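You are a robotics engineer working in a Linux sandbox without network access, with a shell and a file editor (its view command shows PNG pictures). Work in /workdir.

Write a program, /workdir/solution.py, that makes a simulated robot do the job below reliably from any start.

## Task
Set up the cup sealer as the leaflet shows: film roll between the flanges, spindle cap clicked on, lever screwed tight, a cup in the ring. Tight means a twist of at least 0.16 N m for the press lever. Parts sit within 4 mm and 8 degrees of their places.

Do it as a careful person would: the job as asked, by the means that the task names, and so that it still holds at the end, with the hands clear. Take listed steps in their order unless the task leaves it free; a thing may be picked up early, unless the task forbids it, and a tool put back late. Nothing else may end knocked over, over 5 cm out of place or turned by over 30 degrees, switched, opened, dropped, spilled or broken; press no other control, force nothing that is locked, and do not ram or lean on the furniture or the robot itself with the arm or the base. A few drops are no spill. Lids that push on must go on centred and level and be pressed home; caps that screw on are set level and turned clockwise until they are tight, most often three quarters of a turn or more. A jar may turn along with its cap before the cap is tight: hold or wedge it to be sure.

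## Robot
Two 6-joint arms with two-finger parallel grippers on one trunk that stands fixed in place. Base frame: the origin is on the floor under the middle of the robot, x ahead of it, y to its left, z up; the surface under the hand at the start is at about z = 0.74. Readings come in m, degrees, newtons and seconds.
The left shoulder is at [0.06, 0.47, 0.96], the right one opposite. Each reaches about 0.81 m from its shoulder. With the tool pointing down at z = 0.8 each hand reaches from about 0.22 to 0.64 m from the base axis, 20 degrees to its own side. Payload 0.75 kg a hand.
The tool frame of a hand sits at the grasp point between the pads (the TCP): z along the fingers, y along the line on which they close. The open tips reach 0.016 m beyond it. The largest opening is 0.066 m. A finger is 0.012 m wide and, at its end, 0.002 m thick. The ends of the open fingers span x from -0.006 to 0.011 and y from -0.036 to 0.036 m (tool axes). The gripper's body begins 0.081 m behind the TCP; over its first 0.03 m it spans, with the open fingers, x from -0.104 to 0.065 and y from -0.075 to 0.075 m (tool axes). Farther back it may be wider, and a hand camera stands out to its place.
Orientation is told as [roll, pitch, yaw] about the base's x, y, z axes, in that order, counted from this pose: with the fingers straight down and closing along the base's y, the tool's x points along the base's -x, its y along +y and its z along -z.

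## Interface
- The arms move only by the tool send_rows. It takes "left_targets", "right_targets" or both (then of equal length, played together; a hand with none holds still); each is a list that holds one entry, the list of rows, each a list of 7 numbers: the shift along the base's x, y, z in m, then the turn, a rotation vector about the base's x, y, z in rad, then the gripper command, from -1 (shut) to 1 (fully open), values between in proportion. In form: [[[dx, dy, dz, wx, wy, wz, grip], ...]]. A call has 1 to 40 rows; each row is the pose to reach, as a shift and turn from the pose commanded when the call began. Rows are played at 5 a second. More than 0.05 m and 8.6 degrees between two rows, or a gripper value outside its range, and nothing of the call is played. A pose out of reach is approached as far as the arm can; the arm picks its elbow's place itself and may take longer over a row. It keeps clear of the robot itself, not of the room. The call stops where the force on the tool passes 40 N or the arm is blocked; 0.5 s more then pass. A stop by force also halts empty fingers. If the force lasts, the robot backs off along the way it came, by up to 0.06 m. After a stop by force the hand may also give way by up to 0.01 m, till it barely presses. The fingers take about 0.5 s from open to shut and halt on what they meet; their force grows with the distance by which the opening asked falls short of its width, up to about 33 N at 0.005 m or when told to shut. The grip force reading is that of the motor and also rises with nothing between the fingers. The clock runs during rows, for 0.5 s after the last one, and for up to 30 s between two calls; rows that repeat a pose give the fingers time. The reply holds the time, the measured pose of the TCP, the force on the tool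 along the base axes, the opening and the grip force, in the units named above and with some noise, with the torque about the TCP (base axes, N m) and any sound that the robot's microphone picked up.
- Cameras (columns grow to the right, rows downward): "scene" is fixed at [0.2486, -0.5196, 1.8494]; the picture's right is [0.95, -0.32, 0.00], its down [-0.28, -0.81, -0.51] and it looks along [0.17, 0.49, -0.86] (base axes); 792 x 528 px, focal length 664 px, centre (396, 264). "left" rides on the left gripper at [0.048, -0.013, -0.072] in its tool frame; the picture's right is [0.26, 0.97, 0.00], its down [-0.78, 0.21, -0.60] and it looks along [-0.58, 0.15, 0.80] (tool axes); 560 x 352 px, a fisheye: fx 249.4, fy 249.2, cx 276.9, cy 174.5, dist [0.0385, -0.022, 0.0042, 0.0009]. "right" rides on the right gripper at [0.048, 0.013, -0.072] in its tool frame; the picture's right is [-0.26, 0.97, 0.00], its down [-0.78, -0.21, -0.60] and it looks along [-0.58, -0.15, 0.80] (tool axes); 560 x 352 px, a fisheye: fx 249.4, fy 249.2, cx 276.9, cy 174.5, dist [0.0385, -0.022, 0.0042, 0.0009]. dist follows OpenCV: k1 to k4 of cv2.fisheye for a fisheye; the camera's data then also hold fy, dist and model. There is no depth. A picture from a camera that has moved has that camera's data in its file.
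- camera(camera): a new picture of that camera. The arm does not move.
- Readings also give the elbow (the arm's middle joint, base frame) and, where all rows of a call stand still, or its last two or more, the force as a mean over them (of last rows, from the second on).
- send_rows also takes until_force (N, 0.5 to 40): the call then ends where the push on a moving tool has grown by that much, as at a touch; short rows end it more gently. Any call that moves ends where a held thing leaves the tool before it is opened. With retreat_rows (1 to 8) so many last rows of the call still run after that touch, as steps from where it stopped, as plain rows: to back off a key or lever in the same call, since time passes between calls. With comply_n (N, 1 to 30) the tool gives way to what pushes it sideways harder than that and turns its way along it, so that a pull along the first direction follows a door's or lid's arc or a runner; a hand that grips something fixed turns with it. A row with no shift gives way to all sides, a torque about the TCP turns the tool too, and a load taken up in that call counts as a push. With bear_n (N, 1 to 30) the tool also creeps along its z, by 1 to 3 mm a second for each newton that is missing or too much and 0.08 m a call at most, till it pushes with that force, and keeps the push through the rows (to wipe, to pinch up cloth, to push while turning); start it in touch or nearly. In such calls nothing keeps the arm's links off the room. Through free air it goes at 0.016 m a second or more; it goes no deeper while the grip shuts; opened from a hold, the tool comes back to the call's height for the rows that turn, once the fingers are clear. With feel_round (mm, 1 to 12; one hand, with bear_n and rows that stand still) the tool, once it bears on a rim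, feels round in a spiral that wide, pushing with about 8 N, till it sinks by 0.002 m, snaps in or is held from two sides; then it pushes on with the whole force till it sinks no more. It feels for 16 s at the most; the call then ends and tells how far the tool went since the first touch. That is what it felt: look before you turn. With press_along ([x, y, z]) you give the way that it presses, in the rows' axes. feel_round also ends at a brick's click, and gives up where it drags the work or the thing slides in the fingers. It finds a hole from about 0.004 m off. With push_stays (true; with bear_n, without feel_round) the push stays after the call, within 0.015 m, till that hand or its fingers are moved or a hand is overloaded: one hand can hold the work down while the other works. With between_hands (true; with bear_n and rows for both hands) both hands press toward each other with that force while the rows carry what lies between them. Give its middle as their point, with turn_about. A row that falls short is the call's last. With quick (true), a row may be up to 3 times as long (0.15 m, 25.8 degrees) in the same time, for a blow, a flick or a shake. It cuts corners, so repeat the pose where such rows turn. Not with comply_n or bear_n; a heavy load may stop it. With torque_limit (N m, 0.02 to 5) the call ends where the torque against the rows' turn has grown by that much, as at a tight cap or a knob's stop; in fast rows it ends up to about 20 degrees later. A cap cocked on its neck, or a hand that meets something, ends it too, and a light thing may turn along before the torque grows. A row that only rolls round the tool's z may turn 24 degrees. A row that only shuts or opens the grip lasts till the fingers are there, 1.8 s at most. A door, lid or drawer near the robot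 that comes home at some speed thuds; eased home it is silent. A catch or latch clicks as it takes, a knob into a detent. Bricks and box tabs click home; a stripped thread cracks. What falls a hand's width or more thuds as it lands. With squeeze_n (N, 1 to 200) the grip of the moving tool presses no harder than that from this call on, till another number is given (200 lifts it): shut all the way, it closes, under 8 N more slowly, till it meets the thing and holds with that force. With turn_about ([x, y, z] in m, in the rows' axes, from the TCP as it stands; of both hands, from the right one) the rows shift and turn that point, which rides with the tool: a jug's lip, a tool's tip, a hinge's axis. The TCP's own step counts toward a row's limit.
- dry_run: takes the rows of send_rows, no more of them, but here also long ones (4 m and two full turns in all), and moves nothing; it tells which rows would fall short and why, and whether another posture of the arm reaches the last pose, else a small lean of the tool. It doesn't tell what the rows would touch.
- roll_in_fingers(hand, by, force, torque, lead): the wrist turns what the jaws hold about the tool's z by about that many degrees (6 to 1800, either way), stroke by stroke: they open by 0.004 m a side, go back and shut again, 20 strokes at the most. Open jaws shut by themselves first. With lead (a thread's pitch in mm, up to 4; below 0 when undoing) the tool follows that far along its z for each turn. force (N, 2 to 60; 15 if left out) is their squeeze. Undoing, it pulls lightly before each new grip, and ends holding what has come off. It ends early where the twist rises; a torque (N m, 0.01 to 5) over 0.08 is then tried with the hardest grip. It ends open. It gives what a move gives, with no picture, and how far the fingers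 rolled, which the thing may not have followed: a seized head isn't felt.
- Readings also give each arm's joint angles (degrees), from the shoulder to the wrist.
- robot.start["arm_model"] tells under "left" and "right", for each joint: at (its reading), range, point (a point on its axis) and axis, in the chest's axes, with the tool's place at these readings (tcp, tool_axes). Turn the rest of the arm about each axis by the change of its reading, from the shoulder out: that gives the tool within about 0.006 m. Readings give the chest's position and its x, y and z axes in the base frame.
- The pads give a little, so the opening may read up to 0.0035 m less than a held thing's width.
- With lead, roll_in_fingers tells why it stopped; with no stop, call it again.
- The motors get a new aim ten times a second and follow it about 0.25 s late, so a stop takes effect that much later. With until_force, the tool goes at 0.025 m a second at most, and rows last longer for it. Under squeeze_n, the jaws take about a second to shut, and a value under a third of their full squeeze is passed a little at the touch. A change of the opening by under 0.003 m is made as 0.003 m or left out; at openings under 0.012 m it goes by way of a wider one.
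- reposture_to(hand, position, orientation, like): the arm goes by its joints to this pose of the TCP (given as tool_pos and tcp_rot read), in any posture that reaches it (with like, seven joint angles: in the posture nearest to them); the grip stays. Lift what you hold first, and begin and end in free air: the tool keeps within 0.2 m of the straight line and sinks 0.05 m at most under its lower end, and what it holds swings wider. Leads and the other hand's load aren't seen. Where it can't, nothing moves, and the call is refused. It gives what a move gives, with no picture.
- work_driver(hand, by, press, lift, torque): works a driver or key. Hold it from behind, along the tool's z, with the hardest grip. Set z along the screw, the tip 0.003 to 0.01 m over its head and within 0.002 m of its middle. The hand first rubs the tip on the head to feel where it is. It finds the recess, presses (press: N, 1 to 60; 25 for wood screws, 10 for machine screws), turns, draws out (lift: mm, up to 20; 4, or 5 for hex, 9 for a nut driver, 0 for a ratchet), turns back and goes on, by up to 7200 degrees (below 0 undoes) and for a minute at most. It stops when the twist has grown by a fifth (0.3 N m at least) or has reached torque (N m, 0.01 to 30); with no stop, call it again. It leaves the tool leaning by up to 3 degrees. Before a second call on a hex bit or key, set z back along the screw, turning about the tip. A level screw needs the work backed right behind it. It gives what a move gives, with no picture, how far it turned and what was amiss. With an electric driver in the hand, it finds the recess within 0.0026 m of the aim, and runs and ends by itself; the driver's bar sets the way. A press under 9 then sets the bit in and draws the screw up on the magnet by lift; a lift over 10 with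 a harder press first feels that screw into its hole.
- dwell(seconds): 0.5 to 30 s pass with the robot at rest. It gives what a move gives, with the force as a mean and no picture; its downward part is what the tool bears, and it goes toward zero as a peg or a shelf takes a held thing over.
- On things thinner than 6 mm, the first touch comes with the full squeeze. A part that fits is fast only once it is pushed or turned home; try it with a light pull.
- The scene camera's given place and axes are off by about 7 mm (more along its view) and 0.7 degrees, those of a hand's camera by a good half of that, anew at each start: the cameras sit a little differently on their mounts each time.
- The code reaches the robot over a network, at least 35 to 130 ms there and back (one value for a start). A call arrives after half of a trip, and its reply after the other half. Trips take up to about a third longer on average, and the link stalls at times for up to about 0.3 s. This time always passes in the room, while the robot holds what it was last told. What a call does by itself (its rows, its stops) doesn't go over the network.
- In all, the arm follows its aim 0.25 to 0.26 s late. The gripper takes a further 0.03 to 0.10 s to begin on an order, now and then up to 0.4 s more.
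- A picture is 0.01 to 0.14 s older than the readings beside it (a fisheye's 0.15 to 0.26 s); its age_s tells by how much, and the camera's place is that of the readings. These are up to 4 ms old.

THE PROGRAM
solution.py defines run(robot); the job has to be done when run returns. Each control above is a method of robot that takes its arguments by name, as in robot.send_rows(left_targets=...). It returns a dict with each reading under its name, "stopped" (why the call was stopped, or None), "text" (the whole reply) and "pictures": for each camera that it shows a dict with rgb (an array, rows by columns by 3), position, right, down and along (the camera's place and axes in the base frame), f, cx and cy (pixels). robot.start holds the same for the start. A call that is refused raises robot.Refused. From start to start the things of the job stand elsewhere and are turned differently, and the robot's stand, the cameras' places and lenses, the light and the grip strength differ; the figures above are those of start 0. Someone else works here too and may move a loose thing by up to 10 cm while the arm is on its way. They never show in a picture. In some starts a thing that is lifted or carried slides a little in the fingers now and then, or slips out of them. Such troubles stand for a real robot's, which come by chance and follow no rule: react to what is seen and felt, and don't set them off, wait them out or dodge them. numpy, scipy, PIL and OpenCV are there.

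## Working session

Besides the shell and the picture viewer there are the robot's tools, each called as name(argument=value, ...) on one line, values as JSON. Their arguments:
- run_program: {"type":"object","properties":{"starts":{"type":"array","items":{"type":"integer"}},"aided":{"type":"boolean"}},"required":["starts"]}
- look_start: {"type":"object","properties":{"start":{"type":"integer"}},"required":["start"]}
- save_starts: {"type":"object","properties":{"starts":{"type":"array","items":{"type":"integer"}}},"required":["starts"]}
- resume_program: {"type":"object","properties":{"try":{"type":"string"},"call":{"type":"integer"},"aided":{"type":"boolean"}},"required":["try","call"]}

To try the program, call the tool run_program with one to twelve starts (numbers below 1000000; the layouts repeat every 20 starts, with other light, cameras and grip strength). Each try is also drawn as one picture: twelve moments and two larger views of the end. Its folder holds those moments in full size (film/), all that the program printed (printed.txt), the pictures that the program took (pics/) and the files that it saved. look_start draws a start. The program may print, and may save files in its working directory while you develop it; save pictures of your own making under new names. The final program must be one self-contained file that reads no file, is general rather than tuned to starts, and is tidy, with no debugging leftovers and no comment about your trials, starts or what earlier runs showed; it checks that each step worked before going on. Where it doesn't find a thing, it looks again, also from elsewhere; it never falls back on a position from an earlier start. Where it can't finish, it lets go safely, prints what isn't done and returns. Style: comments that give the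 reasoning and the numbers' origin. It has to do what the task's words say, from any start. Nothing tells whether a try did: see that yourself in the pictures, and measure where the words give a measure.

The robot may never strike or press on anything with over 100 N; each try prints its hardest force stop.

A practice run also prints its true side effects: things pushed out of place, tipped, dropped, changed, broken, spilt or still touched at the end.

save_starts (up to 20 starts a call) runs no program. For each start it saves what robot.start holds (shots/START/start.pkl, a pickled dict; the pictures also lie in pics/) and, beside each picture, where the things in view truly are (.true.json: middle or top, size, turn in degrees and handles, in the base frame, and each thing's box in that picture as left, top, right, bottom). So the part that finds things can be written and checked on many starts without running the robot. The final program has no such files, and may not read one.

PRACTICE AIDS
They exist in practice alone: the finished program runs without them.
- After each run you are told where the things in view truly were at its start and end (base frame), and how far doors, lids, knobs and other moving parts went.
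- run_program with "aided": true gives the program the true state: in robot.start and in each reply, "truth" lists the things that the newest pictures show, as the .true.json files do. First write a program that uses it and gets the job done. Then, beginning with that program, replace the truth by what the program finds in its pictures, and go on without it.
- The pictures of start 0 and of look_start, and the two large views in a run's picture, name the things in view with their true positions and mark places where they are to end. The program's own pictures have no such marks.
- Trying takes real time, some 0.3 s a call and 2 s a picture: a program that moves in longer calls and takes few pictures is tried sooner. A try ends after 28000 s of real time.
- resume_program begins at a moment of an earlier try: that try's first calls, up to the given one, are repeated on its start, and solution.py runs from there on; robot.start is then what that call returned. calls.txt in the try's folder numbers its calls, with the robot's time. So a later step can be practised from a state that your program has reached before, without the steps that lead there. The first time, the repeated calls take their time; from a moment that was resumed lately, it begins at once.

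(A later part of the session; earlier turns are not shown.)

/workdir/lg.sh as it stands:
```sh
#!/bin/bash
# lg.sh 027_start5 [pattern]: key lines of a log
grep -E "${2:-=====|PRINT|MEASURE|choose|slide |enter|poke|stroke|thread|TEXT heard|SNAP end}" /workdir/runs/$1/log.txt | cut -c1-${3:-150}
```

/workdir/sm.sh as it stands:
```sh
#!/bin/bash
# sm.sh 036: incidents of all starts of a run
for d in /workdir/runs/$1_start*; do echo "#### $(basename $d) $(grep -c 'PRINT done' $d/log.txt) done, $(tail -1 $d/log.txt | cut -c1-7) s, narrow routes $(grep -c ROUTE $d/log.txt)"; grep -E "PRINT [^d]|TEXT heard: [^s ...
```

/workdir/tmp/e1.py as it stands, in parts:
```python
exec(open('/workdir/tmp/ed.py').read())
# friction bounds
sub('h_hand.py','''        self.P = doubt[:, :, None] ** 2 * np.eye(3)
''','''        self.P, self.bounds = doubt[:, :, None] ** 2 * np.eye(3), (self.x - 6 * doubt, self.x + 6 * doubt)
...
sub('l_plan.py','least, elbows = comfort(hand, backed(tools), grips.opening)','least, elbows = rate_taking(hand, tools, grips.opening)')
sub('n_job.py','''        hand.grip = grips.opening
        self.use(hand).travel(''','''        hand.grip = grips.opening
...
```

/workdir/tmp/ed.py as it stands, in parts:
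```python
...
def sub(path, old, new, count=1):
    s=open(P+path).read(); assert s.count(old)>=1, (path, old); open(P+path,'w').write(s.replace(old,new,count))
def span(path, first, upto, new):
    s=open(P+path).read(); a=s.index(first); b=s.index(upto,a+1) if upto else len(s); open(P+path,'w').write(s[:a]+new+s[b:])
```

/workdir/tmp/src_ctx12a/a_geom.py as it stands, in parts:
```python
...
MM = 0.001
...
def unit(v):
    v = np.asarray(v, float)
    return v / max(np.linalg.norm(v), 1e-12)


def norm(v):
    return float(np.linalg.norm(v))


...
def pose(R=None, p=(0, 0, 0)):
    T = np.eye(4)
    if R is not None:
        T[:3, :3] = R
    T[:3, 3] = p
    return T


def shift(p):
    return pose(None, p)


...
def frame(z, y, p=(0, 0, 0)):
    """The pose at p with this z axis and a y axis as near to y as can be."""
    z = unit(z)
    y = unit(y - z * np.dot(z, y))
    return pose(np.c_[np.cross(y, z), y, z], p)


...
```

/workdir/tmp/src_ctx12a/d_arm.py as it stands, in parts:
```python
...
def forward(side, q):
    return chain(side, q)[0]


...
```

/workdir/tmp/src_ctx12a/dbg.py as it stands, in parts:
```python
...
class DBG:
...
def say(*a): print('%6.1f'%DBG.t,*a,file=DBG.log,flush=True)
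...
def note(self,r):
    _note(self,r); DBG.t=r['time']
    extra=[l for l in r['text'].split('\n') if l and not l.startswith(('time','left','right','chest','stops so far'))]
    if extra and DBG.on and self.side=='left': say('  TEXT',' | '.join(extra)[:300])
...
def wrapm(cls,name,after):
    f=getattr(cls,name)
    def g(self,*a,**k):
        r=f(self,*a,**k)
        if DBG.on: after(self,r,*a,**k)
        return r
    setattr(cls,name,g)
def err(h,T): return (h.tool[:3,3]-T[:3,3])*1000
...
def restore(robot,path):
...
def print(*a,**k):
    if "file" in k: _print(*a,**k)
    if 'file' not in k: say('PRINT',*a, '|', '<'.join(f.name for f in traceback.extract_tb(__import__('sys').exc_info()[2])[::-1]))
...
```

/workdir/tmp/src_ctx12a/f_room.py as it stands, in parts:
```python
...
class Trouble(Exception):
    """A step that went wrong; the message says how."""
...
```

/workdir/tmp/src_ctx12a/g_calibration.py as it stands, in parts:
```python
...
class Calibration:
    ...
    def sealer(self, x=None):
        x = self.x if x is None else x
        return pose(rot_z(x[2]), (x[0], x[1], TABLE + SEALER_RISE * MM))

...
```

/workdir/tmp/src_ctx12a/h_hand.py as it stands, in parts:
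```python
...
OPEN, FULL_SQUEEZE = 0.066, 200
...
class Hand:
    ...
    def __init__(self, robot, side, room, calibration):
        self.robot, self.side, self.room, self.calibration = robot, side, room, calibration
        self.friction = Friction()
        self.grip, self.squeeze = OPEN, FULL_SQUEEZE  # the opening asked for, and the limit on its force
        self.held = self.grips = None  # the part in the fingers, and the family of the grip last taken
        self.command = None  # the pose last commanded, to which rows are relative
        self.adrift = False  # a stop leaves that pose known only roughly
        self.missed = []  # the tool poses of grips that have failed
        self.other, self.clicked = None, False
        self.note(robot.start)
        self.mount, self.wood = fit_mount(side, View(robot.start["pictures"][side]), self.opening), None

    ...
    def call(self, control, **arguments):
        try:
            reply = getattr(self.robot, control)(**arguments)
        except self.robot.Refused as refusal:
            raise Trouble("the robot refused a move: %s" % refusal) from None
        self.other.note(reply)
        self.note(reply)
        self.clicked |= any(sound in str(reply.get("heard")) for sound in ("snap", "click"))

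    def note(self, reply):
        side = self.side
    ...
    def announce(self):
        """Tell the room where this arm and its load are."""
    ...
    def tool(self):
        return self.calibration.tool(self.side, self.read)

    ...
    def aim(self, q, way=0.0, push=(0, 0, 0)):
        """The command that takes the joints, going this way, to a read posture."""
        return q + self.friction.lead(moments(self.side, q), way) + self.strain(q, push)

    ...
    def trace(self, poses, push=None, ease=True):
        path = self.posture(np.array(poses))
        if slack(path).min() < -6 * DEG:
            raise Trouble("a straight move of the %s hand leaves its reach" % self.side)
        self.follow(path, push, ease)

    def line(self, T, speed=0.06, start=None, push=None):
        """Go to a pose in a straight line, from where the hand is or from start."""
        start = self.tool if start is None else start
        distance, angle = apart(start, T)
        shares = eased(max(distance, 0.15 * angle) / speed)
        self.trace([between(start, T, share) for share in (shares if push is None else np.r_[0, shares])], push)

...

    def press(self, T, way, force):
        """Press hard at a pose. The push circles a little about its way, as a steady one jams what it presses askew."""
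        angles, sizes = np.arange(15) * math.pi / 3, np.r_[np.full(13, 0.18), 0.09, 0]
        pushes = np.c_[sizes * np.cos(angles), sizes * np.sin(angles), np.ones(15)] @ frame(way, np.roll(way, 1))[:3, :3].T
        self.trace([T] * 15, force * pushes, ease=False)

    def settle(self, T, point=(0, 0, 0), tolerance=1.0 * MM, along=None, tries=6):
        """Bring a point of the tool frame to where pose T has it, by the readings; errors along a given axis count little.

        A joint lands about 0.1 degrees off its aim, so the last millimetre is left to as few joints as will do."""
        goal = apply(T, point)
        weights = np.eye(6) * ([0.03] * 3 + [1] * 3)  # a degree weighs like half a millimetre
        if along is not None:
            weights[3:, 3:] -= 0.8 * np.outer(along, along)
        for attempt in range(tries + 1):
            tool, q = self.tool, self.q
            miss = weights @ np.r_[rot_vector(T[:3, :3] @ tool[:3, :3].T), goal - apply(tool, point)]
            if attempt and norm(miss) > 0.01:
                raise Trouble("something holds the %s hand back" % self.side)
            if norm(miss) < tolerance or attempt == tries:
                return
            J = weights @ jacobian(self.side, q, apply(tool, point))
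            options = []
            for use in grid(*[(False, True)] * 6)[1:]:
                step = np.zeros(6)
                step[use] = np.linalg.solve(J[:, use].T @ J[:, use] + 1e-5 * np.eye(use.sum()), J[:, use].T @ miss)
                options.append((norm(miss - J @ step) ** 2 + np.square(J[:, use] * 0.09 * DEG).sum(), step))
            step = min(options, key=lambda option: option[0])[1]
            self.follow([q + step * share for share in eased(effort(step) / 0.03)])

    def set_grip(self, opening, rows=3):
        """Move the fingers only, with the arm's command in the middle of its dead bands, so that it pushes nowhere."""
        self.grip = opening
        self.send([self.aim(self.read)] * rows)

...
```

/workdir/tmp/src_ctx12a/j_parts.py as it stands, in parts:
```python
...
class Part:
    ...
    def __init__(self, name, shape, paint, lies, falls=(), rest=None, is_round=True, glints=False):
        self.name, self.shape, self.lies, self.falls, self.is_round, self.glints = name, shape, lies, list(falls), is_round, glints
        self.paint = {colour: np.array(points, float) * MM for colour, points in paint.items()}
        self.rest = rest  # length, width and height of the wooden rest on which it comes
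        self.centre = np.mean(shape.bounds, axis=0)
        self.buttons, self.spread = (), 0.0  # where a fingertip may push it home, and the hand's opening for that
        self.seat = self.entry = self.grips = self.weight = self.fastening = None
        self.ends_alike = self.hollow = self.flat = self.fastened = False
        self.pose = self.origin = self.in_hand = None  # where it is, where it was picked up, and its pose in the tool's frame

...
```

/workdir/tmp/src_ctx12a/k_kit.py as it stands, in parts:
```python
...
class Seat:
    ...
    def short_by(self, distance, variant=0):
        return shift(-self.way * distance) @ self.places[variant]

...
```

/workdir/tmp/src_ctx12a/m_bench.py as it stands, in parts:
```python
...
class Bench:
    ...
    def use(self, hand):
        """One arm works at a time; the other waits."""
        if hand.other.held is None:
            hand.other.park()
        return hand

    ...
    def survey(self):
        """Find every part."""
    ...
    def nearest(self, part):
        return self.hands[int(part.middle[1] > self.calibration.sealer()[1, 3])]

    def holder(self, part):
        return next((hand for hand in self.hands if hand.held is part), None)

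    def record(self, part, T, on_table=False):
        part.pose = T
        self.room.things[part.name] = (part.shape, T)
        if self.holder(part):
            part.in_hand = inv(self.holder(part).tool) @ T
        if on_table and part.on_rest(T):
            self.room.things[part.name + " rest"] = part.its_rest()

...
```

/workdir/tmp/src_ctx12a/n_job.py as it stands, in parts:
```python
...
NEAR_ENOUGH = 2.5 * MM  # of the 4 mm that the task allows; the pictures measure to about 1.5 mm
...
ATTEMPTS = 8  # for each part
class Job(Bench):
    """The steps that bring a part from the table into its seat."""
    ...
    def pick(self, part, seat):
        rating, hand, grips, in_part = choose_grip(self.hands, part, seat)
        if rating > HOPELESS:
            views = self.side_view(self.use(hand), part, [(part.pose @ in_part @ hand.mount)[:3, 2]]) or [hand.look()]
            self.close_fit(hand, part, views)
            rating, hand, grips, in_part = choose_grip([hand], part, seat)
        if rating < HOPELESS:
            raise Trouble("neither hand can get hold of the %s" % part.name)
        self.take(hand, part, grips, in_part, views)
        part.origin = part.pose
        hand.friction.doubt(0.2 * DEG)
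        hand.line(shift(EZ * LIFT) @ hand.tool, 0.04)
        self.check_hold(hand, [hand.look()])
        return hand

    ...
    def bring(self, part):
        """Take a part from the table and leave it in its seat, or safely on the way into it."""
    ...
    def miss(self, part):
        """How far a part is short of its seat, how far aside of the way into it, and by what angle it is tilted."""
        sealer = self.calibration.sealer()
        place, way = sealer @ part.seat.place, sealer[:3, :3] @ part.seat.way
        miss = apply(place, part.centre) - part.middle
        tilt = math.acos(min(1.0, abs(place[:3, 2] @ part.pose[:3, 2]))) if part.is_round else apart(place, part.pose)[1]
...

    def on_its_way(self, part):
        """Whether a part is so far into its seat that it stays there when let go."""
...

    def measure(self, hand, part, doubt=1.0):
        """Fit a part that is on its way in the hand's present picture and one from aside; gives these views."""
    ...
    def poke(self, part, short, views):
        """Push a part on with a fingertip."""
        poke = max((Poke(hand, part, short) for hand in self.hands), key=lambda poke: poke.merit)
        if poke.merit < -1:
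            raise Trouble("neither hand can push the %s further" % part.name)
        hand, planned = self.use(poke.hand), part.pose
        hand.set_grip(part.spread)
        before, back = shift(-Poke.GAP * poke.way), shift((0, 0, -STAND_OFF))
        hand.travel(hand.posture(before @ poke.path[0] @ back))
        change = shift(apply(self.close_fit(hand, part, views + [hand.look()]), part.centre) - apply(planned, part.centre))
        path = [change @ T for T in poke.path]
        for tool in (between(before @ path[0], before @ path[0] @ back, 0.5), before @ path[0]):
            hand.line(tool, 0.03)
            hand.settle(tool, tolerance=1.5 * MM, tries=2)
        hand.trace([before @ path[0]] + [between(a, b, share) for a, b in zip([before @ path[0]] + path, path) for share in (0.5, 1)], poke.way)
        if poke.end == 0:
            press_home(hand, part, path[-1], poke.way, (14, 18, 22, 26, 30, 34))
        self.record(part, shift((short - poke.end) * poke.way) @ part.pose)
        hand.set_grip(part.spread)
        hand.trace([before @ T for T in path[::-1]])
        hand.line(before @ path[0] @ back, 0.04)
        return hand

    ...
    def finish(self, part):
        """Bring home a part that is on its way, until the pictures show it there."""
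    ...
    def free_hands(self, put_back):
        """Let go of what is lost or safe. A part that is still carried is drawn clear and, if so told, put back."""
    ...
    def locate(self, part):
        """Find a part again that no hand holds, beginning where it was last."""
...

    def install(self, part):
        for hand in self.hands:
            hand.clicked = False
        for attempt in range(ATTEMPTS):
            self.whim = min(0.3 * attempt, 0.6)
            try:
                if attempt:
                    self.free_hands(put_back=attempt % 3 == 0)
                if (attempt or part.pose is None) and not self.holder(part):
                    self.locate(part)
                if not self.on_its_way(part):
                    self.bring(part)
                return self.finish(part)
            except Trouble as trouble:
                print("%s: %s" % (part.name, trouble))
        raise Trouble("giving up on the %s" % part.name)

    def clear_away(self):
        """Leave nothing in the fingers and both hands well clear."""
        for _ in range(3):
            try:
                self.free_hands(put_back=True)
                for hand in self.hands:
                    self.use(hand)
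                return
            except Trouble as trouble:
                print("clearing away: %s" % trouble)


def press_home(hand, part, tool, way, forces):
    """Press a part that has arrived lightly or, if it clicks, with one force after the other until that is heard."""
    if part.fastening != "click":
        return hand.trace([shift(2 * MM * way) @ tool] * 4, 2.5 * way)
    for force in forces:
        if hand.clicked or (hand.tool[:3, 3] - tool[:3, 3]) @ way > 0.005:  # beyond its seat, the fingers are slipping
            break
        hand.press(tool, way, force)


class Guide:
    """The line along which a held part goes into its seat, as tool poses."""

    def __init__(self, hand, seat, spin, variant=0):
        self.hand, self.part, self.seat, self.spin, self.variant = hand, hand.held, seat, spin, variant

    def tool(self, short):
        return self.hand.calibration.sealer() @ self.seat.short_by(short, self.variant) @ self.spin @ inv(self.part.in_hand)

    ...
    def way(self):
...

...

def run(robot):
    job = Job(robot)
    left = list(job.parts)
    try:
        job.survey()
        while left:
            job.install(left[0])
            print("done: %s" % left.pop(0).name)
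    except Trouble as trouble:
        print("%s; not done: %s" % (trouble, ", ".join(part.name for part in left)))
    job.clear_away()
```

```bash
cd /workdir && python3 - <<'EOF'
exec(open('/workdir/tmp/ed.py').read())
sub('h_hand.py','''        self.other, self.clicked = None, False
''','''        self.clicked = self.jarred = False  # whether a click was heard, and whether a thud or a stop has come
        self.other = None
''')
sub('h_hand.py','''for sound in ("snap", "click"))
''','''for sound in ("snap", "click"))
        self.jarred |= "thud" in str(reply.get("heard")) or bool(reply.get("stopped"))
''')
span('h_hand.py','    def press(self, T, way, force):','    def settle(','''    def press(self, T, way, force):
        """Press hard at a pose. The push circles about its way, as a steady one sticks. Up and down the arm gives by 7 mm
        for each newton, so a fingertip, which may slide, circles with hardly more than the joints' friction."""
        angles, sway = np.arange(15) * math.pi / 3, 2.0 if self.held is None else 0.18 * force
        sizes = sway * np.r_[np.ones(13), 0.5, 0]
        pushes = np.c_[sizes * np.cos(angles), sizes * np.sin(angles), np.full(15, force)]
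        self.trace([T] * 15, pushes @ frame(way, np.roll(way, 1))[:3, :3].T, ease=False)

''')
sub('j_parts.py','''        self.ends_alike = self.hollow = self.flat = self.fastened = False
''','''        self.ends_alike = self.hollow = self.flat = self.fastened = self.done = False
        self.troubles = 0
''')
sub('n_job.py','''        part.origin = part.pose
        hand.friction''','''        part.origin, part.fastened, hand.clicked, hand.other.clicked = part.pose, False, False, False
        hand.friction''')
sub('n_job.py','''        hand.set_grip(part.spread)
        hand.trace([before @ T for T in path[::-1]])
''','''        hand.set_grip(part.spread)
        beyond, aside = overshoot(hand, path[-1], poke.way)
        if beyond > 0.005 and norm(aside) > 0.012:  # the fingertip has slipped past the part, and would drag it back
            hand.line(shift(0.008 * unit(aside)) @ hand.tool, 0.02)
            hand.line(before @ shift(-beyond * poke.way) @ hand.tool, 0.02)
        hand.trace([before @ T for T in path[::-1]])
''')
span('n_job.py','    def install(self, part):','    def clear_away(self):','''    def review(self):
        """After a fall or a knock, see whether the parts that lie loose in their seats are still there."""
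        if not any(hand.jarred for hand in self.hands):
            return
        cap = next(part for part in self.parts if part.fastening == "click")
        for part in self.parts[self.parts.index(cap) * cap.done:]:  # the cap keeps all that is behind it
            if part.done and not part.fastened:
                try:
                    self.measure(self.use(self.nearest(part)), part)
                    part.done = self.on_its_way(part) and self.miss(part)[0] < 2 * NEAR_ENOUGH
                except Trouble:
                    part.done = False
        for hand in self.hands:
            hand.jarred = False

    def left(self):
        return [part for part in self.parts if not part.done]

    def install(self, part):
        """Work on a part until it is done, or until it turns out that one before it has to be put right first."""
        troubled = False
        while part.troubles < ATTEMPTS:
            self.whim = min(0.3 * part.troubles, 0.6)
            try:
                if troubled:
                    self.free_hands(put_back=part.troubles % 3 == 0)
                if (troubled or part.pose is None) and not self.holder(part):
                    self.locate(part)
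                    self.review()
                if part is self.left()[0]:
                    if not self.on_its_way(part):
                        self.bring(part)
                    self.finish(part)
                    self.review()
                    part.done = True
                    print("done: %s" % part.name)
                return
            except Trouble as trouble:
                print("%s: %s" % (part.name, trouble))
                troubled, part.troubles = True, part.troubles + 1
        raise Trouble("giving up on the %s" % part.name)

''')
span('n_job.py','def press_home(hand','class Guide:','''def overshoot(hand, tool, way):
    """How far the hand is beyond a tool pose along a way, and its offset across that way."""
    off = hand.tool[:3, 3] - tool[:3, 3]
    return off @ way, off - way * (off @ way)


def press_home(hand, part, tool, way, forces):
    """Press a part that has arrived lightly or, if it clicks, with one force after the other until that is heard."""
    if part.fastening != "click":
        return hand.trace([shift(2 * MM * way) @ tool] * 4, 2.5 * way)
    for force in forces:
        beyond, aside = overshoot(hand, tool, way)
        if hand.clicked or beyond > 0.005 or norm(aside) > 0.007:  # so far off, the fingers are slipping
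            break
        hand.press(tool, way, force)


''')
span('n_job.py','def run(robot):',None,'''def run(robot):
    job = Job(robot)
    try:
        job.survey()
        while job.left():
            job.install(job.left()[0])
    except Trouble as trouble:
        print("%s; not done: %s" % (trouble, ", ".join(part.name for part in job.left())))
    job.clear_away()
''')
EOF
grep -n "def unit" -A4 src/a_geom.py; grep -h "slide to 0.0" -B3 runs/04[35]_*/log.txt | grep -A3 -B3 xxxx | head
```

```text
9:def unit(v):
10-    v = np.asarray(v, float)
11-    return v / max(np.linalg.norm(v), 1e-12)
12-
13-
```

```bash
cd /workdir && cat >> src/dbg.py <<'EOF'
wrapm(Hand,'press',lambda h,r,T,way,force: say('  press',force,'err',err(h,T),'F',h.force,'clicked',h.clicked))
_review=Job.review; DBG.force=False
def review(b):
    if DBG.force and any(p.fastened and not p.done for p in b.parts): b.hands[0].jarred=True
    if any(h.jarred for h in b.hands):
        say('REVIEW'); _review(b); say('REVIEWED left:',len(b.left()),b.left()[0].name)
Job.review=review
EOF
cat > src/try2.py <<'EOF'

def again(robot,path):
    b=restore(robot,path); b.whim=0
    for h in b.hands: h.note(robot.start); h.held=None; h.grip=round(h.opening,3); h.command=forward(h.side,h.aim(h.read)); h.adrift=True; h.announce()
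    return b
def run(robot):
    b=again(robot,'045_start74/cap'); p=b.P['cap']; h=b.hands[0]
    p.origin=p.pose; b.record(p,b.calibration.sealer()@p.seat.short_by(0.003))
    h.grip=OPEN
    b.finish(p)
    for k in range(3):
        views=b.measure(h,p); h.clicked=False; b.poke(p,MM,views)
    for q in b.parts[:3]: q.done=True
    h.jarred=True; b.review()
EOF
./build.sh src/dbg.py src/try2.py && echo ok
```

```text
ok
```

resume_program(try="045_start74", call=222)

```text
start 74: the program ran to its end; ended at 959 s after 106 calls; force stops 0; side effects: none; picture: runs/051_start74/film.png
truly, at the start (base frame, m): orange flange middle [0.501, -0.072, 0.788], turned 88.0 degrees; orange flange middle [0.498, -0.154, 0.788], turned 88.0 degrees; film roll middle [0.38, -0.151, 0.776], turned -177.0 degrees; steel roller middle [0.72, 0.277, 0.766], turned 155.0 degrees; blue winder middle [0.578, 0.335, 0.766], turned 79.0 degrees; drip pan middle [0.423, 0.508, 0.756], turned -67.0 degrees; cup ring middle [0.326, 0.301, 0.75], turned 39.0 degrees; plastic cup middle [0.48, 0.32, 0.792], turned -90.0 degrees; spindle cap middle [0.355, -0.277, 0.768], turned -124.0 degrees; press lever middle [0.553, 0.51, 0.844], turned -88.0 degrees; roll rest middle [0.38, -0.151, 0.746], turned -88.0 degrees; cap rest middle [0.355, -0.276, 0.746], turned -124.0 degrees; flange rest middle [0.5, -0.113, 0.753], turned -92.0 degrees
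truly, at the end (base frame, m): orange flange middle [0.615, 0.169, 1.054], turned -180.0 degrees; orange flange middle [0.615, 0.019, 1.054], turned 0.0 degrees; film roll middle [0.615, 0.094, 1.054], turned 0.0 degrees; steel roller middle [0.72, 0.277, 0.766], turned 155.0 degrees; blue winder middle [0.578, 0.335, 0.766], turned 79.0 degrees; drip pan middle [0.423, 0.508, 0.756], turned -67.0 degrees; cup ring middle [0.326, 0.301, 0.75], turned 39.0 degrees; plastic cup middle [0.48, 0.32, 0.792], turned -90.0 degrees; spindle cap middle [0.615, -0.006, 1.055], turned 0.0 degrees; press lever middle [0.553, 0.51, 0.844], turned -88.0 degrees; flange rest middle [0.5, -0.113, 0.753], turned -92.0 degrees; leaflet middle [0.757, -0.225, 0.873], turned -99.0 degrees; roll rest middle [0.379, -0.151, 0.746], turned -88.0 degrees
```

```bash
cd /workdir && grep -E "press|MEASURE|REVIEW|TEXT|PRINT|measure" runs/051_start74/log.txt | cut -c1-200
```

```text
 687.0   fit f001 fit<measure share 0.69 agree 0.69 (0.72/76 0.66/55) z [ 1.8 -0.  -0.3 -0.5 -0.3 -0.1] sealer 0.64/47 0.73/252
 687.0 MEASURE cap short 3.8 aside 1.4 tilt 5.5
 707.9   press 14 err [-0.1 -1.9 -0.2] F [  1.7 -18.    1.3] clicked False
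 711.4   press 18 err [-0.2 -1.9 -0. ] F [  6.3 -18.3   2.5] clicked False
 715.0   press 22 err [-0.1 -1.9 -0.3] F [  3.5 -21.4   3.1] clicked False
 718.5   press 26 err [-0.1 -2.  -0.5] F [  5.7 -20.6   3.4] clicked False
 722.3   press 30 err [ 0.  -2.  -0.7] F [ -0.8 -23.9   3.8] clicked False
 726.1   press 34 err [-0.2 -2.1 -0.7] F [  2.1 -22.3   3.8] clicked False
 737.5   fit f003 fit<measure share 0.70 agree 0.70 (0.76/52 0.65/51) z [ 0.6 -0.1  0.5  0.1  0.1  0. ] sealer 0.76/182 0.73/233
 737.5 MEASURE cap short -0.6 aside 1.0 tilt 7.9
 759.0   TEXT heard: snap
 759.0   press 14 err [-0.2 -1.3  2.6] F [  1.4 -17.9   2. ] clicked True
 770.3   fit f005 fit<measure share 0.76 agree 0.77 (0.85/49 0.68/57) z [-0.5 -0.   0.2  0.1 -0.7  0.2] sealer 0.70/322 0.71/481
 770.3 MEASURE cap short 0.8 aside 0.4 tilt 6.4
 776.2   fit f006 fit<measure share 0.78 agree 0.78 (0.73/52 0.83/48) z [-2.1  0.1 -0.9  0.1  0.3  0.1] sealer 0.71/482 0.67/297
 776.2 MEASURE cap short -0.3 aside 0.2 tilt 1.2
 795.5   press 14 err [ 0.7 -2.5  0.7] F [  0.8 -18.5   1.7] clicked False
 799.0   press 18 err [ 0.8 -2.5  0.8] F [ -7.1 -24.8   1.3] clicked False
 802.6   press 22 err [ 0.7 -2.6  0.7] F [ -5.8 -25.7   0.5] clicked False
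 806.3   press 26 err [ 0.9 -2.6  0.7] F [  4.  -21.4   3.4] clicked False
 810.1   press 30 err [ 0.8 -2.7  0.6] F [ 12.4 -17.3   5.6] clicked False
 813.9   press 34 err [ 0.7 -2.7  0.6] F [ 13.5 -17.    6.2] clicked False
 824.4   fit f008 fit<measure share 0.78 agree 0.79 (0.84/45 0.73/46) z [-0.  -0.  -0.2  0.1 -0.2 -0.2] sealer 0.78/176 0.71/476
 824.4 MEASURE cap short -0.9 aside 1.5 tilt 2.3
 845.8   press 14 err [ 1.2 -2.3  0.2] F [ -5.4 -20.3   0.1] clicked False
 849.4   press 18 err [ 1.2 -2.4  0.2] F [  3.7 -19.5   1.6] clicked False
 852.9   press 22 err [ 1.2 -2.5  0.3] F [  1.6 -21.4   2.2] clicked False
 856.5   press 26 err [ 1.1 -2.7  0.2] F [ 15.2 -13.8   4.9] clicked False
 860.3   press 30 err [ 1.2 -2.5  0.2] F [  7.7 -18.    3.6] clicked False
 864.0   press 34 err [ 0.9 -2.5 -0.7] F [ -2.3 -23.2   4.4] clicked False
 875.9   fit f010 fit<measure share 0.79 agree 0.79 (0.84/45 0.74/48) z [-0.1  0.  -0.   0.1 -0.2  0.1] sealer 0.78/159 0.71/479
 875.9 MEASURE cap short -1.0 aside 1.4 tilt 2.6
 895.9   press 14 err [ 0.3 -2.2  1.3] F [ -4.6 -20.4   0.5] clicked False
 899.5   press 18 err [ 0.3 -2.2  1.3] F [ -3.2 -21.9   1.3] clicked False
 903.1   press 22 err [ 0.2 -2.2  1.3] F [ -9.  -27.1  -0.2] clicked False
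 906.6   press 26 err [ 0.3 -2.3  1.2] F [ -0.6 -24.    3.3] clicked False
 910.4   press 30 err [ 0.2 -2.4  1.2] F [  5.6 -19.7   4. ] clicked False
 914.1   press 34 err [ 0.2 -2.3  0.5] F [  6.7 -18.5   4.5] clicked False
 920.2 REVIEW
 934.8   fit f012 fit<measure share 0.80 agree 0.80 (0.00/0 0.80/104) z [-0.5  0.  -0.2  0.3 -0.5 -0.4] sealer 0.71/223 0.74/356
 934.8 MEASURE inner flange short 1.9 aside 1.6 tilt 2.0
 950.0   fit f013 fit<measure share 0.78 agree 0.78 (0.00/0 0.78/78) z [-0.1  0.  -0.1 -0.  -0.1  0.3] sealer 0.67/177 0.72/279
 950.0 MEASURE film roll short -0.3 aside 0.5 tilt 0.4
 959.0   fit f014 fit<measure share 0.71 agree 0.72 (0.76/69 0.68/136) z [-0.1  0.   0.1  0.1  0.4  0.3] sealer 0.71/275 0.71/206
 959.0 MEASURE outer flange short -0.2 aside 0.5 tilt 0.3
 959.0 REVIEWED left: 7 cap
```

```bash
cd /workdir && python3 - <<'EOF'
exec(open('/workdir/tmp/ed.py').read())
sub('n_job.py','(14, 18, 22, 26, 30, 34))','(14, 18, 22, 26, 30))  # for more the waist motor is too weak')
EOF
echo "DBG.force=True" > src/force.py; ./build.sh src/dbg.py src/force.py && echo ok; nproc; free -g
```

```text
ok
2
               total        used        free      shared  buff/cache   available
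Mem:               3           0           3           0           0           3
Swap:              0           0           0
```

run_program(starts=[74,80,81,82,83,84,85,86,87,88])

```text
start 74: the program ran to its end; ended at 1821 s after 630 calls; force stops 0; side effects: none; picture: runs/052_start74/film.png
truly, at the start (base frame, m): orange flange middle [0.501, -0.072, 0.788], turned 88.0 degrees; orange flange middle [0.498, -0.154, 0.788], turned 88.0 degrees; film roll middle [0.38, -0.151, 0.776], turned -177.0 degrees; steel roller middle [0.72, 0.277, 0.766], turned 155.0 degrees; blue winder middle [0.578, 0.335, 0.766], turned 79.0 degrees; drip pan middle [0.423, 0.508, 0.756], turned -67.0 degrees; cup ring middle [0.326, 0.301, 0.75], turned 39.0 degrees; plastic cup middle [0.48, 0.32, 0.792], turned -90.0 degrees; spindle cap middle [0.355, -0.277, 0.768], turned -124.0 degrees; press lever middle [0.553, 0.51, 0.844], turned -88.0 degrees; roll rest middle [0.38, -0.151, 0.746], turned -88.0 degrees; cap rest middle [0.355, -0.276, 0.746], turned -124.0 degrees; flange rest middle [0.5, -0.113, 0.753], turned -92.0 degrees
truly, at the end (base frame, m): orange flange middle [0.615, 0.169, 1.054], turned 180.0 degrees; orange flange middle [0.615, 0.018, 1.054], turned 0.0 degrees; film roll middle [0.615, 0.094, 1.054], turned 0.0 degrees; steel roller middle [0.445, 0.101, 0.905], turned 0.0 degrees; blue winder middle [0.479, 0.091, 1.012], turned 0.0 degrees; drip pan middle [0.37, 0.099, 0.771], turned -90.0 degrees; cup ring middle [0.372, 0.102, 0.88], turned -112.0 degrees; plastic cup middle [0.373, 0.102, 0.84], turned 13.0 degrees; spindle cap middle [0.615, -0.006, 1.055], turned 0.0 degrees; press lever middle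 [0.528, 0.1, 1.09], turned -99.0 degrees

start 80: the program ran to its end; ended at 1298 s after 419 calls; force stops 0; side effects: none; picture: runs/052_start80/film.png
truly, at the start (base frame, m): orange flange middle [0.523, -0.117, 0.788], turned 100.0 degrees; orange flange middle [0.538, -0.198, 0.788], turned 100.0 degrees; film roll middle [0.317, -0.122, 0.776], turned 180.0 degrees; steel roller middle [0.639, 0.268, 0.766], turned 47.0 degrees; blue winder middle [0.543, 0.315, 0.766], turned 86.0 degrees; drip pan middle [0.302, 0.485, 0.756], turned 94.0 degrees; cup ring middle [0.308, 0.321, 0.75], turned -87.0 degrees; plastic cup middle [0.44, 0.289, 0.792], turned -103.0 degrees; spindle cap middle [0.388, -0.287, 0.768], turned -72.0 degrees; press lever middle [0.436, 0.478, 0.844], turned -91.0 degrees; roll rest middle [0.317, -0.122, 0.746], turned -91.0 degrees
truly, at the end (base frame, m): orange flange middle [0.565, 0.169, 1.054], turned -180.0 degrees; orange flange middle [0.565, 0.018, 1.054], turned 0.0 degrees; film roll middle [0.565, 0.094, 1.054], turned 0.0 degrees; blue winder middle [0.543, 0.315, 0.766], turned 86.0 degrees; drip pan middle [0.302, 0.485, 0.756], turned 94.0 degrees; cup ring middle [0.308, 0.321, 0.75], turned -87.0 degrees; plastic cup middle [0.44, 0.289, 0.792], turned -103.0 degrees; spindle cap middle [0.565, -0.006, 1.055], turned 0.0 degrees; press lever middle [0.436, 0.478, 0.844], turned -91.0 degrees; lever block middle [0.436, 0.478, 0.765], turned -91.0 degrees

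start 81: the program ran to its end; ended at 1800 s after 631 calls; force stops 0; side effects: none; picture: runs/052_start81/film.png
truly, at the start (base frame, m): orange flange middle [0.48, -0.182, 0.788], turned 108.0 degrees; orange flange middle [0.505, -0.261, 0.788], turned 108.0 degrees; film roll middle [0.322, -0.186, 0.776], turned -149.0 degrees; steel roller middle [0.652, 0.228, 0.766], turned 91.0 degrees; blue winder middle [0.543, 0.309, 0.766], turned 86.0 degrees; drip pan middle [0.309, 0.501, 0.756], turned -53.0 degrees; cup ring middle [0.308, 0.267, 0.75], turned -91.0 degrees; plastic cup middle [0.444, 0.193, 0.792], turned -102.0 degrees; spindle cap middle [0.352, -0.325, 0.768], turned -112.0 degrees; press lever middle [0.51, 0.543, 0.753], turned -70.0 degrees; roll rest middle [0.322, -0.186, 0.746], turned -59.0 degrees
truly, at the end (base frame, m): orange flange middle [0.565, 0.119, 1.054], turned 180.0 degrees; orange flange middle [0.565, -0.031, 1.054], turned 0.0 degrees; film roll middle [0.565, 0.044, 1.054], turned 0.0 degrees; steel roller middle [0.395, 0.049, 0.905], turned 0.0 degrees; blue winder middle [0.43, 0.04, 1.012], turned 0.0 degrees; drip pan middle [0.32, 0.051, 0.771], turned -90.0 degrees; cup ring middle [0.322, 0.05, 0.88], turned 26.0 degrees; plastic cup middle [0.322, 0.05, 0.84], turned -74.0 degrees; spindle cap middle [0.565, -0.056, 1.055], turned 0.0 degrees; press lever middle [0.478, 0.05, 1.09], turned 142.0 degrees; lever block middle [0.44, 0.43, 0.765], turned -90.0 degrees; cap rest middle [0.35, -0.324, 0.746], turned -112.0 degrees

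start 82: the program ran to its end; ended at 2035 s after 879 calls; force stops 0; side effects: none; picture: runs/052_start82/film.png
truly, at the start (base frame, m): orange flange middle [0.53, -0.248, 0.788], turned 118.0 degrees; orange flange middle [0.569, -0.321, 0.788], turned 118.0 degrees; film roll middle [0.325, -0.262, 0.776], turned 142.0 degrees; steel roller middle [0.633, 0.25, 0.766], turned 74.0 degrees; blue winder middle [0.575, 0.229, 0.767], turned 1.0 degrees; drip pan middle [0.358, 0.479, 0.756], turned -41.0 degrees; cup ring middle [0.333, 0.187, 0.75], turned -101.0 degrees; plastic cup middle [0.48, 0.22, 0.792], turned -90.0 degrees; spindle cap middle [0.434, -0.428, 0.768], turned -72.0 degrees; press lever middle [0.54, 0.325, 0.753], turned 163.0 degrees; roll rest middle [0.325, -0.262, 0.746], turned -129.0 degrees
truly, at the end (base frame, m): orange flange middle [0.615, 0.069, 1.054], turned 180.0 degrees; orange flange middle [0.615, -0.081, 1.054], turned 1.0 degrees; film roll middle [0.615, -0.006, 1.054], turned 0.0 degrees; steel roller middle [0.444, -0.001, 0.905], turned 0.0 degrees; blue winder middle [0.48, -0.01, 1.012], turned 0.0 degrees; drip pan middle [0.37, -0.001, 0.771], turned -90.0 degrees; cup ring middle [0.372, 0.0, 0.88], turned -106.0 degrees; plastic cup middle [0.372, 0.001, 0.84], turned -22.0 degrees; spindle cap middle [0.615, -0.106, 1.055], turned 0.0 degrees; press lever middle [0.528, 0.0, 1.09], turned 74.0 degrees; cap rest middle [0.433, -0.428, 0.746], turned -72.0 degrees

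start 83: the program ran to its end; ended at 1800 s after 653 calls; force stops 2, the hardest at 50 N; side effects: none; picture: runs/052_start83/film.png
truly, at the start (base frame, m): orange flange middle [0.555, -0.161, 0.788], turned 56.0 degrees; orange flange middle [0.509, -0.229, 0.788], turned 56.0 degrees; film roll middle [0.351, -0.153, 0.776], turned -169.0 degrees; steel roller middle [0.657, 0.29, 0.766], turned 34.0 degrees; blue winder middle [0.565, 0.346, 0.766], turned 90.0 degrees; drip pan middle [0.324, 0.476, 0.756], turned -67.0 degrees; cup ring middle [0.339, 0.298, 0.75], turned -99.0 degrees; plastic cup middle [0.48, 0.32, 0.792], turned -90.0 degrees; spindle cap middle [0.356, -0.337, 0.768], turned -70.0 degrees; press lever middle [0.476, 0.394, 0.753], turned -47.0 degrees; roll rest middle [0.351, -0.153, 0.746], turned -80.0 degrees
truly, at the end (base frame, m): orange flange middle [0.615, 0.169, 1.054], turned -180.0 degrees; orange flange middle [0.615, 0.018, 1.054], turned 0.0 degrees; film roll middle [0.615, 0.094, 1.054], turned 0.0 degrees; steel roller middle [0.445, 0.1, 0.905], turned 0.0 degrees; blue winder middle [0.48, 0.091, 1.012], turned 0.0 degrees; drip pan middle [0.37, 0.101, 0.771], turned -90.0 degrees; cup ring middle [0.371, 0.1, 0.88], turned -81.0 degrees; plastic cup middle [0.372, 0.099, 0.84], turned -27.0 degrees; spindle cap middle [0.615, -0.006, 1.055], turned 0.0 degrees; press lever middle [0.528, 0.1, 1.09], turned -160.0 degrees; cap rest middle [0.355, -0.337, 0.746], turned -70.0 degrees; lever block middle [0.49, 0.48, 0.765], turned -90.0 degrees

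start 84: the program ran to its end; ended at 1878 s after 722 calls; force stops 0; side effects: none; picture: runs/052_start84/film.png
truly, at the start (base frame, m): orange flange middle [0.517, -0.204, 0.788], turned 78.0 degrees; orange flange middle [0.5, -0.285, 0.788], turned 78.0 degrees; film roll middle [0.371, -0.134, 0.776], turned 153.0 degrees; steel roller middle [0.636, 0.313, 0.766], turned 116.0 degrees; blue winder middle [0.565, 0.296, 0.766], turned 90.0 degrees; drip pan middle [0.334, 0.532, 0.756], turned -147.0 degrees; cup ring middle [0.324, 0.269, 0.75], turned -57.0 degrees; plastic cup middle [0.474, 0.261, 0.792], turned -80.0 degrees; spindle cap middle [0.385, -0.283, 0.768], turned -79.0 degrees; press lever middle [0.459, 0.368, 0.753], turned 140.0 degrees; roll rest middle [0.371, -0.134, 0.746], turned -118.0 degrees
truly, at the end (base frame, m): orange flange middle [0.615, 0.119, 1.054], turned -180.0 degrees; orange flange middle [0.615, -0.031, 1.054], turned 0.0 degrees; film roll middle [0.615, 0.044, 1.054], turned 0.0 degrees; steel roller middle [0.444, 0.051, 0.905], turned 0.0 degrees; blue winder middle [0.48, 0.041, 1.012], turned 0.0 degrees; drip pan middle [0.37, 0.051, 0.771], turned -90.0 degrees; cup ring middle [0.372, 0.05, 0.88], turned 177.0 degrees; plastic cup middle [0.372, 0.049, 0.84], turned -60.0 degrees; spindle cap middle [0.615, -0.056, 1.055], turned 0.0 degrees; press lever middle [0.528, 0.05, 1.09], turned 153.0 degrees; lever block middle [0.49, 0.43, 0.765], turned -90.0 degrees

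start 85: the program ran to its end; ended at 1822 s after 678 calls; force stops 0; side effects: none; picture: runs/052_start85/film.png
truly, at the start (base frame, m): orange flange middle [0.466, -0.194, 0.788], turned 75.0 degrees; orange flange middle [0.445, -0.274, 0.788], turned 75.0 degrees; film roll middle [0.327, -0.18, 0.776], turned -169.0 degrees; steel roller middle [0.68, 0.215, 0.766], turned 130.0 degrees; blue winder middle [0.588, 0.279, 0.766], turned 77.0 degrees; drip pan middle [0.352, 0.501, 0.756], turned 119.0 degrees; cup ring middle [0.336, 0.308, 0.75], turned -113.0 degrees; plastic cup middle [0.48, 0.257, 0.792], turned -86.0 degrees; spindle cap middle [0.42, -0.362, 0.768], turned -56.0 degrees; press lever middle [0.562, 0.411, 0.753], turned -33.0 degrees; roll rest middle [0.327, -0.18, 0.746], turned -80.0 degrees; flange rest middle [0.456, -0.234, 0.753], turned -105.0 degrees
truly, at the end (base frame, m): orange flange middle [0.615, 0.119, 1.054], turned -180.0 degrees; orange flange middle [0.615, -0.031, 1.054], turned 0.0 degrees; film roll middle [0.615, 0.044, 1.054], turned 0.0 degrees; steel roller middle [0.444, 0.051, 0.905], turned 0.0 degrees; blue winder middle [0.481, 0.04, 1.012], turned 0.0 degrees; drip pan middle [0.37, 0.051, 0.771], turned -90.0 degrees; cup ring middle [0.372, 0.051, 0.88], turned 83.0 degrees; plastic cup middle [0.372, 0.05, 0.84], turned -178.0 degrees; spindle cap middle [0.615, -0.056, 1.055], turned 0.0 degrees; press lever middle [0.528, 0.05, 1.09], turned -72.0 degrees; lever block middle [0.49, 0.43, 0.765], turned -90.0 degrees; cap rest middle [0.421, -0.361, 0.746], turned -55.0 degrees

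start 86: the program ran to its end; ended at 1839 s after 676 calls; force stops 1, the hardest at 40 N; side effects: none; picture: runs/052_start86/film.png
truly, at the start (base frame, m): orange flange middle [0.52, -0.135, 0.788], turned 106.0 degrees; orange flange middle [0.542, -0.215, 0.788], turned 106.0 degrees; film roll middle [0.383, -0.14, 0.776], turned 152.0 degrees; steel roller middle [0.724, 0.3, 0.766], turned 62.0 degrees; blue winder middle [0.618, 0.327, 0.766], turned 63.0 degrees; drip pan middle [0.348, 0.488, 0.756], turned 57.0 degrees; cup ring middle [0.331, 0.285, 0.75], turned -76.0 degrees; plastic cup middle [0.493, 0.313, 0.792], turned -91.0 degrees; spindle cap middle [0.445, -0.284, 0.768], turned -95.0 degrees; press lever middle [0.536, 0.584, 0.753], turned -174.0 degrees; roll rest middle [0.383, -0.14, 0.746], turned -119.0 degrees
truly, at the end (base frame, m): orange flange middle [0.615, 0.169, 1.054], turned 180.0 degrees; orange flange middle [0.615, 0.018, 1.054], turned -1.0 degrees; film roll middle [0.615, 0.094, 1.054], turned 0.0 degrees; steel roller middle [0.444, 0.1, 0.905], turned 0.0 degrees; blue winder middle [0.48, 0.09, 1.012], turned 0.0 degrees; drip pan middle [0.37, 0.101, 0.771], turned -90.0 degrees; cup ring middle [0.372, 0.101, 0.88], turned 32.0 degrees; plastic cup middle [0.372, 0.1, 0.84], turned 12.0 degrees; spindle cap middle [0.615, -0.006, 1.055], turned 0.0 degrees; press lever middle [0.528, 0.1, 1.09], turned 121.0 degrees; lever block middle [0.49, 0.48, 0.765], turned -90.0 degrees

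start 87: the program ran to its end; ended at 1875 s after 707 calls; force stops 0; side effects: none; picture: runs/052_start87/film.png
truly, at the start (base frame, m): orange flange middle [0.551, -0.196, 0.788], turned 109.0 degrees; orange flange middle [0.579, -0.274, 0.788], turned 109.0 degrees; film roll middle [0.433, -0.2, 0.776], turned -170.0 degrees; steel roller middle [0.688, 0.289, 0.766], turned 115.0 degrees; blue winder middle [0.578, 0.26, 0.766], turned 172.0 degrees; drip pan middle [0.323, 0.47, 0.756], turned -173.0 degrees; cup ring middle [0.332, 0.28, 0.75], turned -111.0 degrees; plastic cup middle [0.485, 0.29, 0.792], turned -86.0 degrees; spindle cap middle [0.377, -0.316, 0.768], turned -116.0 degrees; press lever middle [0.46, 0.5, 0.753], turned -110.0 degrees; roll rest middle [0.433, -0.2, 0.746], turned -80.0 degrees
truly, at the end (base frame, m): orange flange middle [0.615, 0.119, 1.054], turned -180.0 degrees; orange flange middle [0.615, -0.031, 1.054], turned 0.0 degrees; film roll middle [0.615, 0.044, 1.054], turned 0.0 degrees; steel roller middle [0.444, 0.049, 0.905], turned 0.0 degrees; blue winder middle [0.481, 0.04, 1.012], turned 0.0 degrees; drip pan middle [0.37, 0.051, 0.771], turned -90.0 degrees; cup ring middle [0.372, 0.051, 0.88], turned 85.0 degrees; plastic cup middle [0.372, 0.05, 0.84], turned -10.0 degrees; spindle cap middle [0.615, -0.056, 1.055], turned 0.0 degrees; press lever middle [0.528, 0.05, 1.09], turned 151.0 degrees; lever block middle [0.49, 0.43, 0.765], turned -90.0 degrees; cap rest middle [0.377, -0.316, 0.746], turned -116.0 degrees

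start 88: the program ran to its end; ended at 1880 s after 780 calls; force stops 0; side effects: none; picture: runs/052_start88/film.png
truly, at the start (base frame, m): orange flange middle [0.525, -0.235, 0.788], turned 105.0 degrees; orange flange middle [0.547, -0.314, 0.788], turned 105.0 degrees; film roll middle [0.377, -0.178, 0.776], turned 155.0 degrees; steel roller middle [0.674, 0.198, 0.766], turned 104.0 degrees; blue winder middle [0.568, 0.255, 0.766], turned 95.0 degrees; drip pan middle [0.365, 0.356, 0.756], turned -47.0 degrees; cup ring middle [0.337, 0.186, 0.75], turned -92.0 degrees; plastic cup middle [0.466, 0.208, 0.792], turned -93.0 degrees; spindle cap middle [0.56, -0.443, 0.768], turned -71.0 degrees; press lever middle [0.576, 0.487, 0.753], turned -44.0 degrees; roll rest middle [0.377, -0.177, 0.746], turned -111.0 degrees
truly, at the end (base frame, m): orange flange middle [0.615, 0.069, 1.054], turned 180.0 degrees; orange flange middle [0.615, -0.081, 1.054], turned 0.0 degrees; film roll middle [0.615, -0.006, 1.054], turned 0.0 degrees; steel roller middle [0.445, -0.001, 0.905], turned 0.0 degrees; blue winder middle [0.481, -0.01, 1.012], turned 0.0 degrees; drip pan middle [0.37, 0.001, 0.771], turned -90.0 degrees; cup ring middle [0.372, 0.0, 0.88], turned -92.0 degrees; plastic cup middle [0.372, 0.0, 0.84], turned -129.0 degrees; spindle cap middle [0.615, -0.106, 1.055], turned 0.0 degrees; press lever middle [0.528, 0.0, 1.09], turned 159.0 degrees
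```

```bash
cd /workdir; ./sm.sh 052; ./lg.sh 052_start80 | sed -n '/===== roller/,$p' | cut -c1-220
```

```text
#### 052_start74 10 done, 1820.8  s, narrow routes 0
#### 052_start80 4 done, 1297.8  s, narrow routes 0
 746.7 PRINT roller: the left arm was stopped: stopped in row 9 (left hand): the held thing left the tool;  | send<follow<trace<line<g<pick<bring<install
 871.6 PRINT roller: the roller can't be found | locate<install
1000.4 PRINT roller: neither hand can get hold of the roller | pick<bring<install
1044.9 PRINT roller: neither hand can get hold of the roller | pick<bring<install
1089.1 PRINT roller: neither hand can get hold of the roller | pick<bring<install
1133.5 PRINT roller: neither hand can get hold of the roller | pick<bring<install
1269.2 PRINT roller: the roller is not where it was | close_fit<pick<bring<install
1289.6 PRINT roller: the roller is not where it was | close_fit<pick<bring<install
1289.6 PRINT giving up on the roller; not done: roller, winder, pan, ring, cup, lever | install<install<run
#### 052_start81 10 done, 1800.2  s, narrow routes 3
1255.3 PRINT lever: the lever is not where it was | close_fit<pick<bring<install
#### 052_start82 10 done, 2034.9  s, narrow routes 0
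#### 052_start83 10 done, 1799.9  s, narrow routes 0
 240.0 PRINT inner flange: the left arm was stopped: stopped in row 7 (left hand): the force on the tool passed its limit at 40 N ;  | send<follow<trace<line<g<slide<g<slide_on<finish<install
1287.3 PRINT lever: the lever is not where it was | close_fit<pick<bring<install
#### 052_start84 10 done, 1878.4  s, narrow routes 0
#### 052_start85 10 done, 1822.4  s, narrow routes 0
#### 052_start86 10 done, 1838.8  s, narrow routes 1
1623.2 PRINT lever: the left arm was stopped: stopped in row 9 (left hand): the force on the tool passed its limit at 40 N ;  | send<follow<trace<swing<stroke<screw<finish<install
#### 052_start87 10 done, 1874.8  s, narrow routes 0
1114.8 PRINT ring: the ring is not where it was | close_fit<take<pick<bring<install
#### 052_start88 10 done, 1879.8  s, narrow routes 0
 704.1 ===== roller
 704.1 choose roller 0.78 left 0 p [ -6.1  -3.5 -58. ] z [0.9 0.5 0. ]
 725.4 choose roller 0.78 left 0 p [ -6.1  -3.5 -58. ] z [0.9 0.5 0. ]
 746.7 PRINT roller: the left arm was stopped: stopped in row 9 (left hand): the held thing left the tool; the commanded pose is now the measured one 
 871.6 PRINT roller: the roller can't be found | locate<install
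1000.4 PRINT roller: neither hand can get hold of the roller | pick<bring<install
1044.9 PRINT roller: neither hand can get hold of the roller | pick<bring<install
1089.1 PRINT roller: neither hand can get hold of the roller | pick<bring<install
1133.5 PRINT roller: neither hand can get hold of the roller | pick<bring<install
1250.5 choose roller 0.28 right 0 p [ -6.   -1.1 -61.5] z [0.9 0.2 0.5]
1269.2 PRINT roller: the roller is not where it was | close_fit<pick<bring<install
1283.2 choose roller -0.23 right 0 p [-3.8  3.2 62.9] z [ 0.5 -0.5 -0.7]
1289.6 PRINT roller: the roller is not where it was | close_fit<pick<bring<install
1289.6 PRINT giving up on the roller; not done: roller, winder, pan, ring, cup, lever | install<install<run
```

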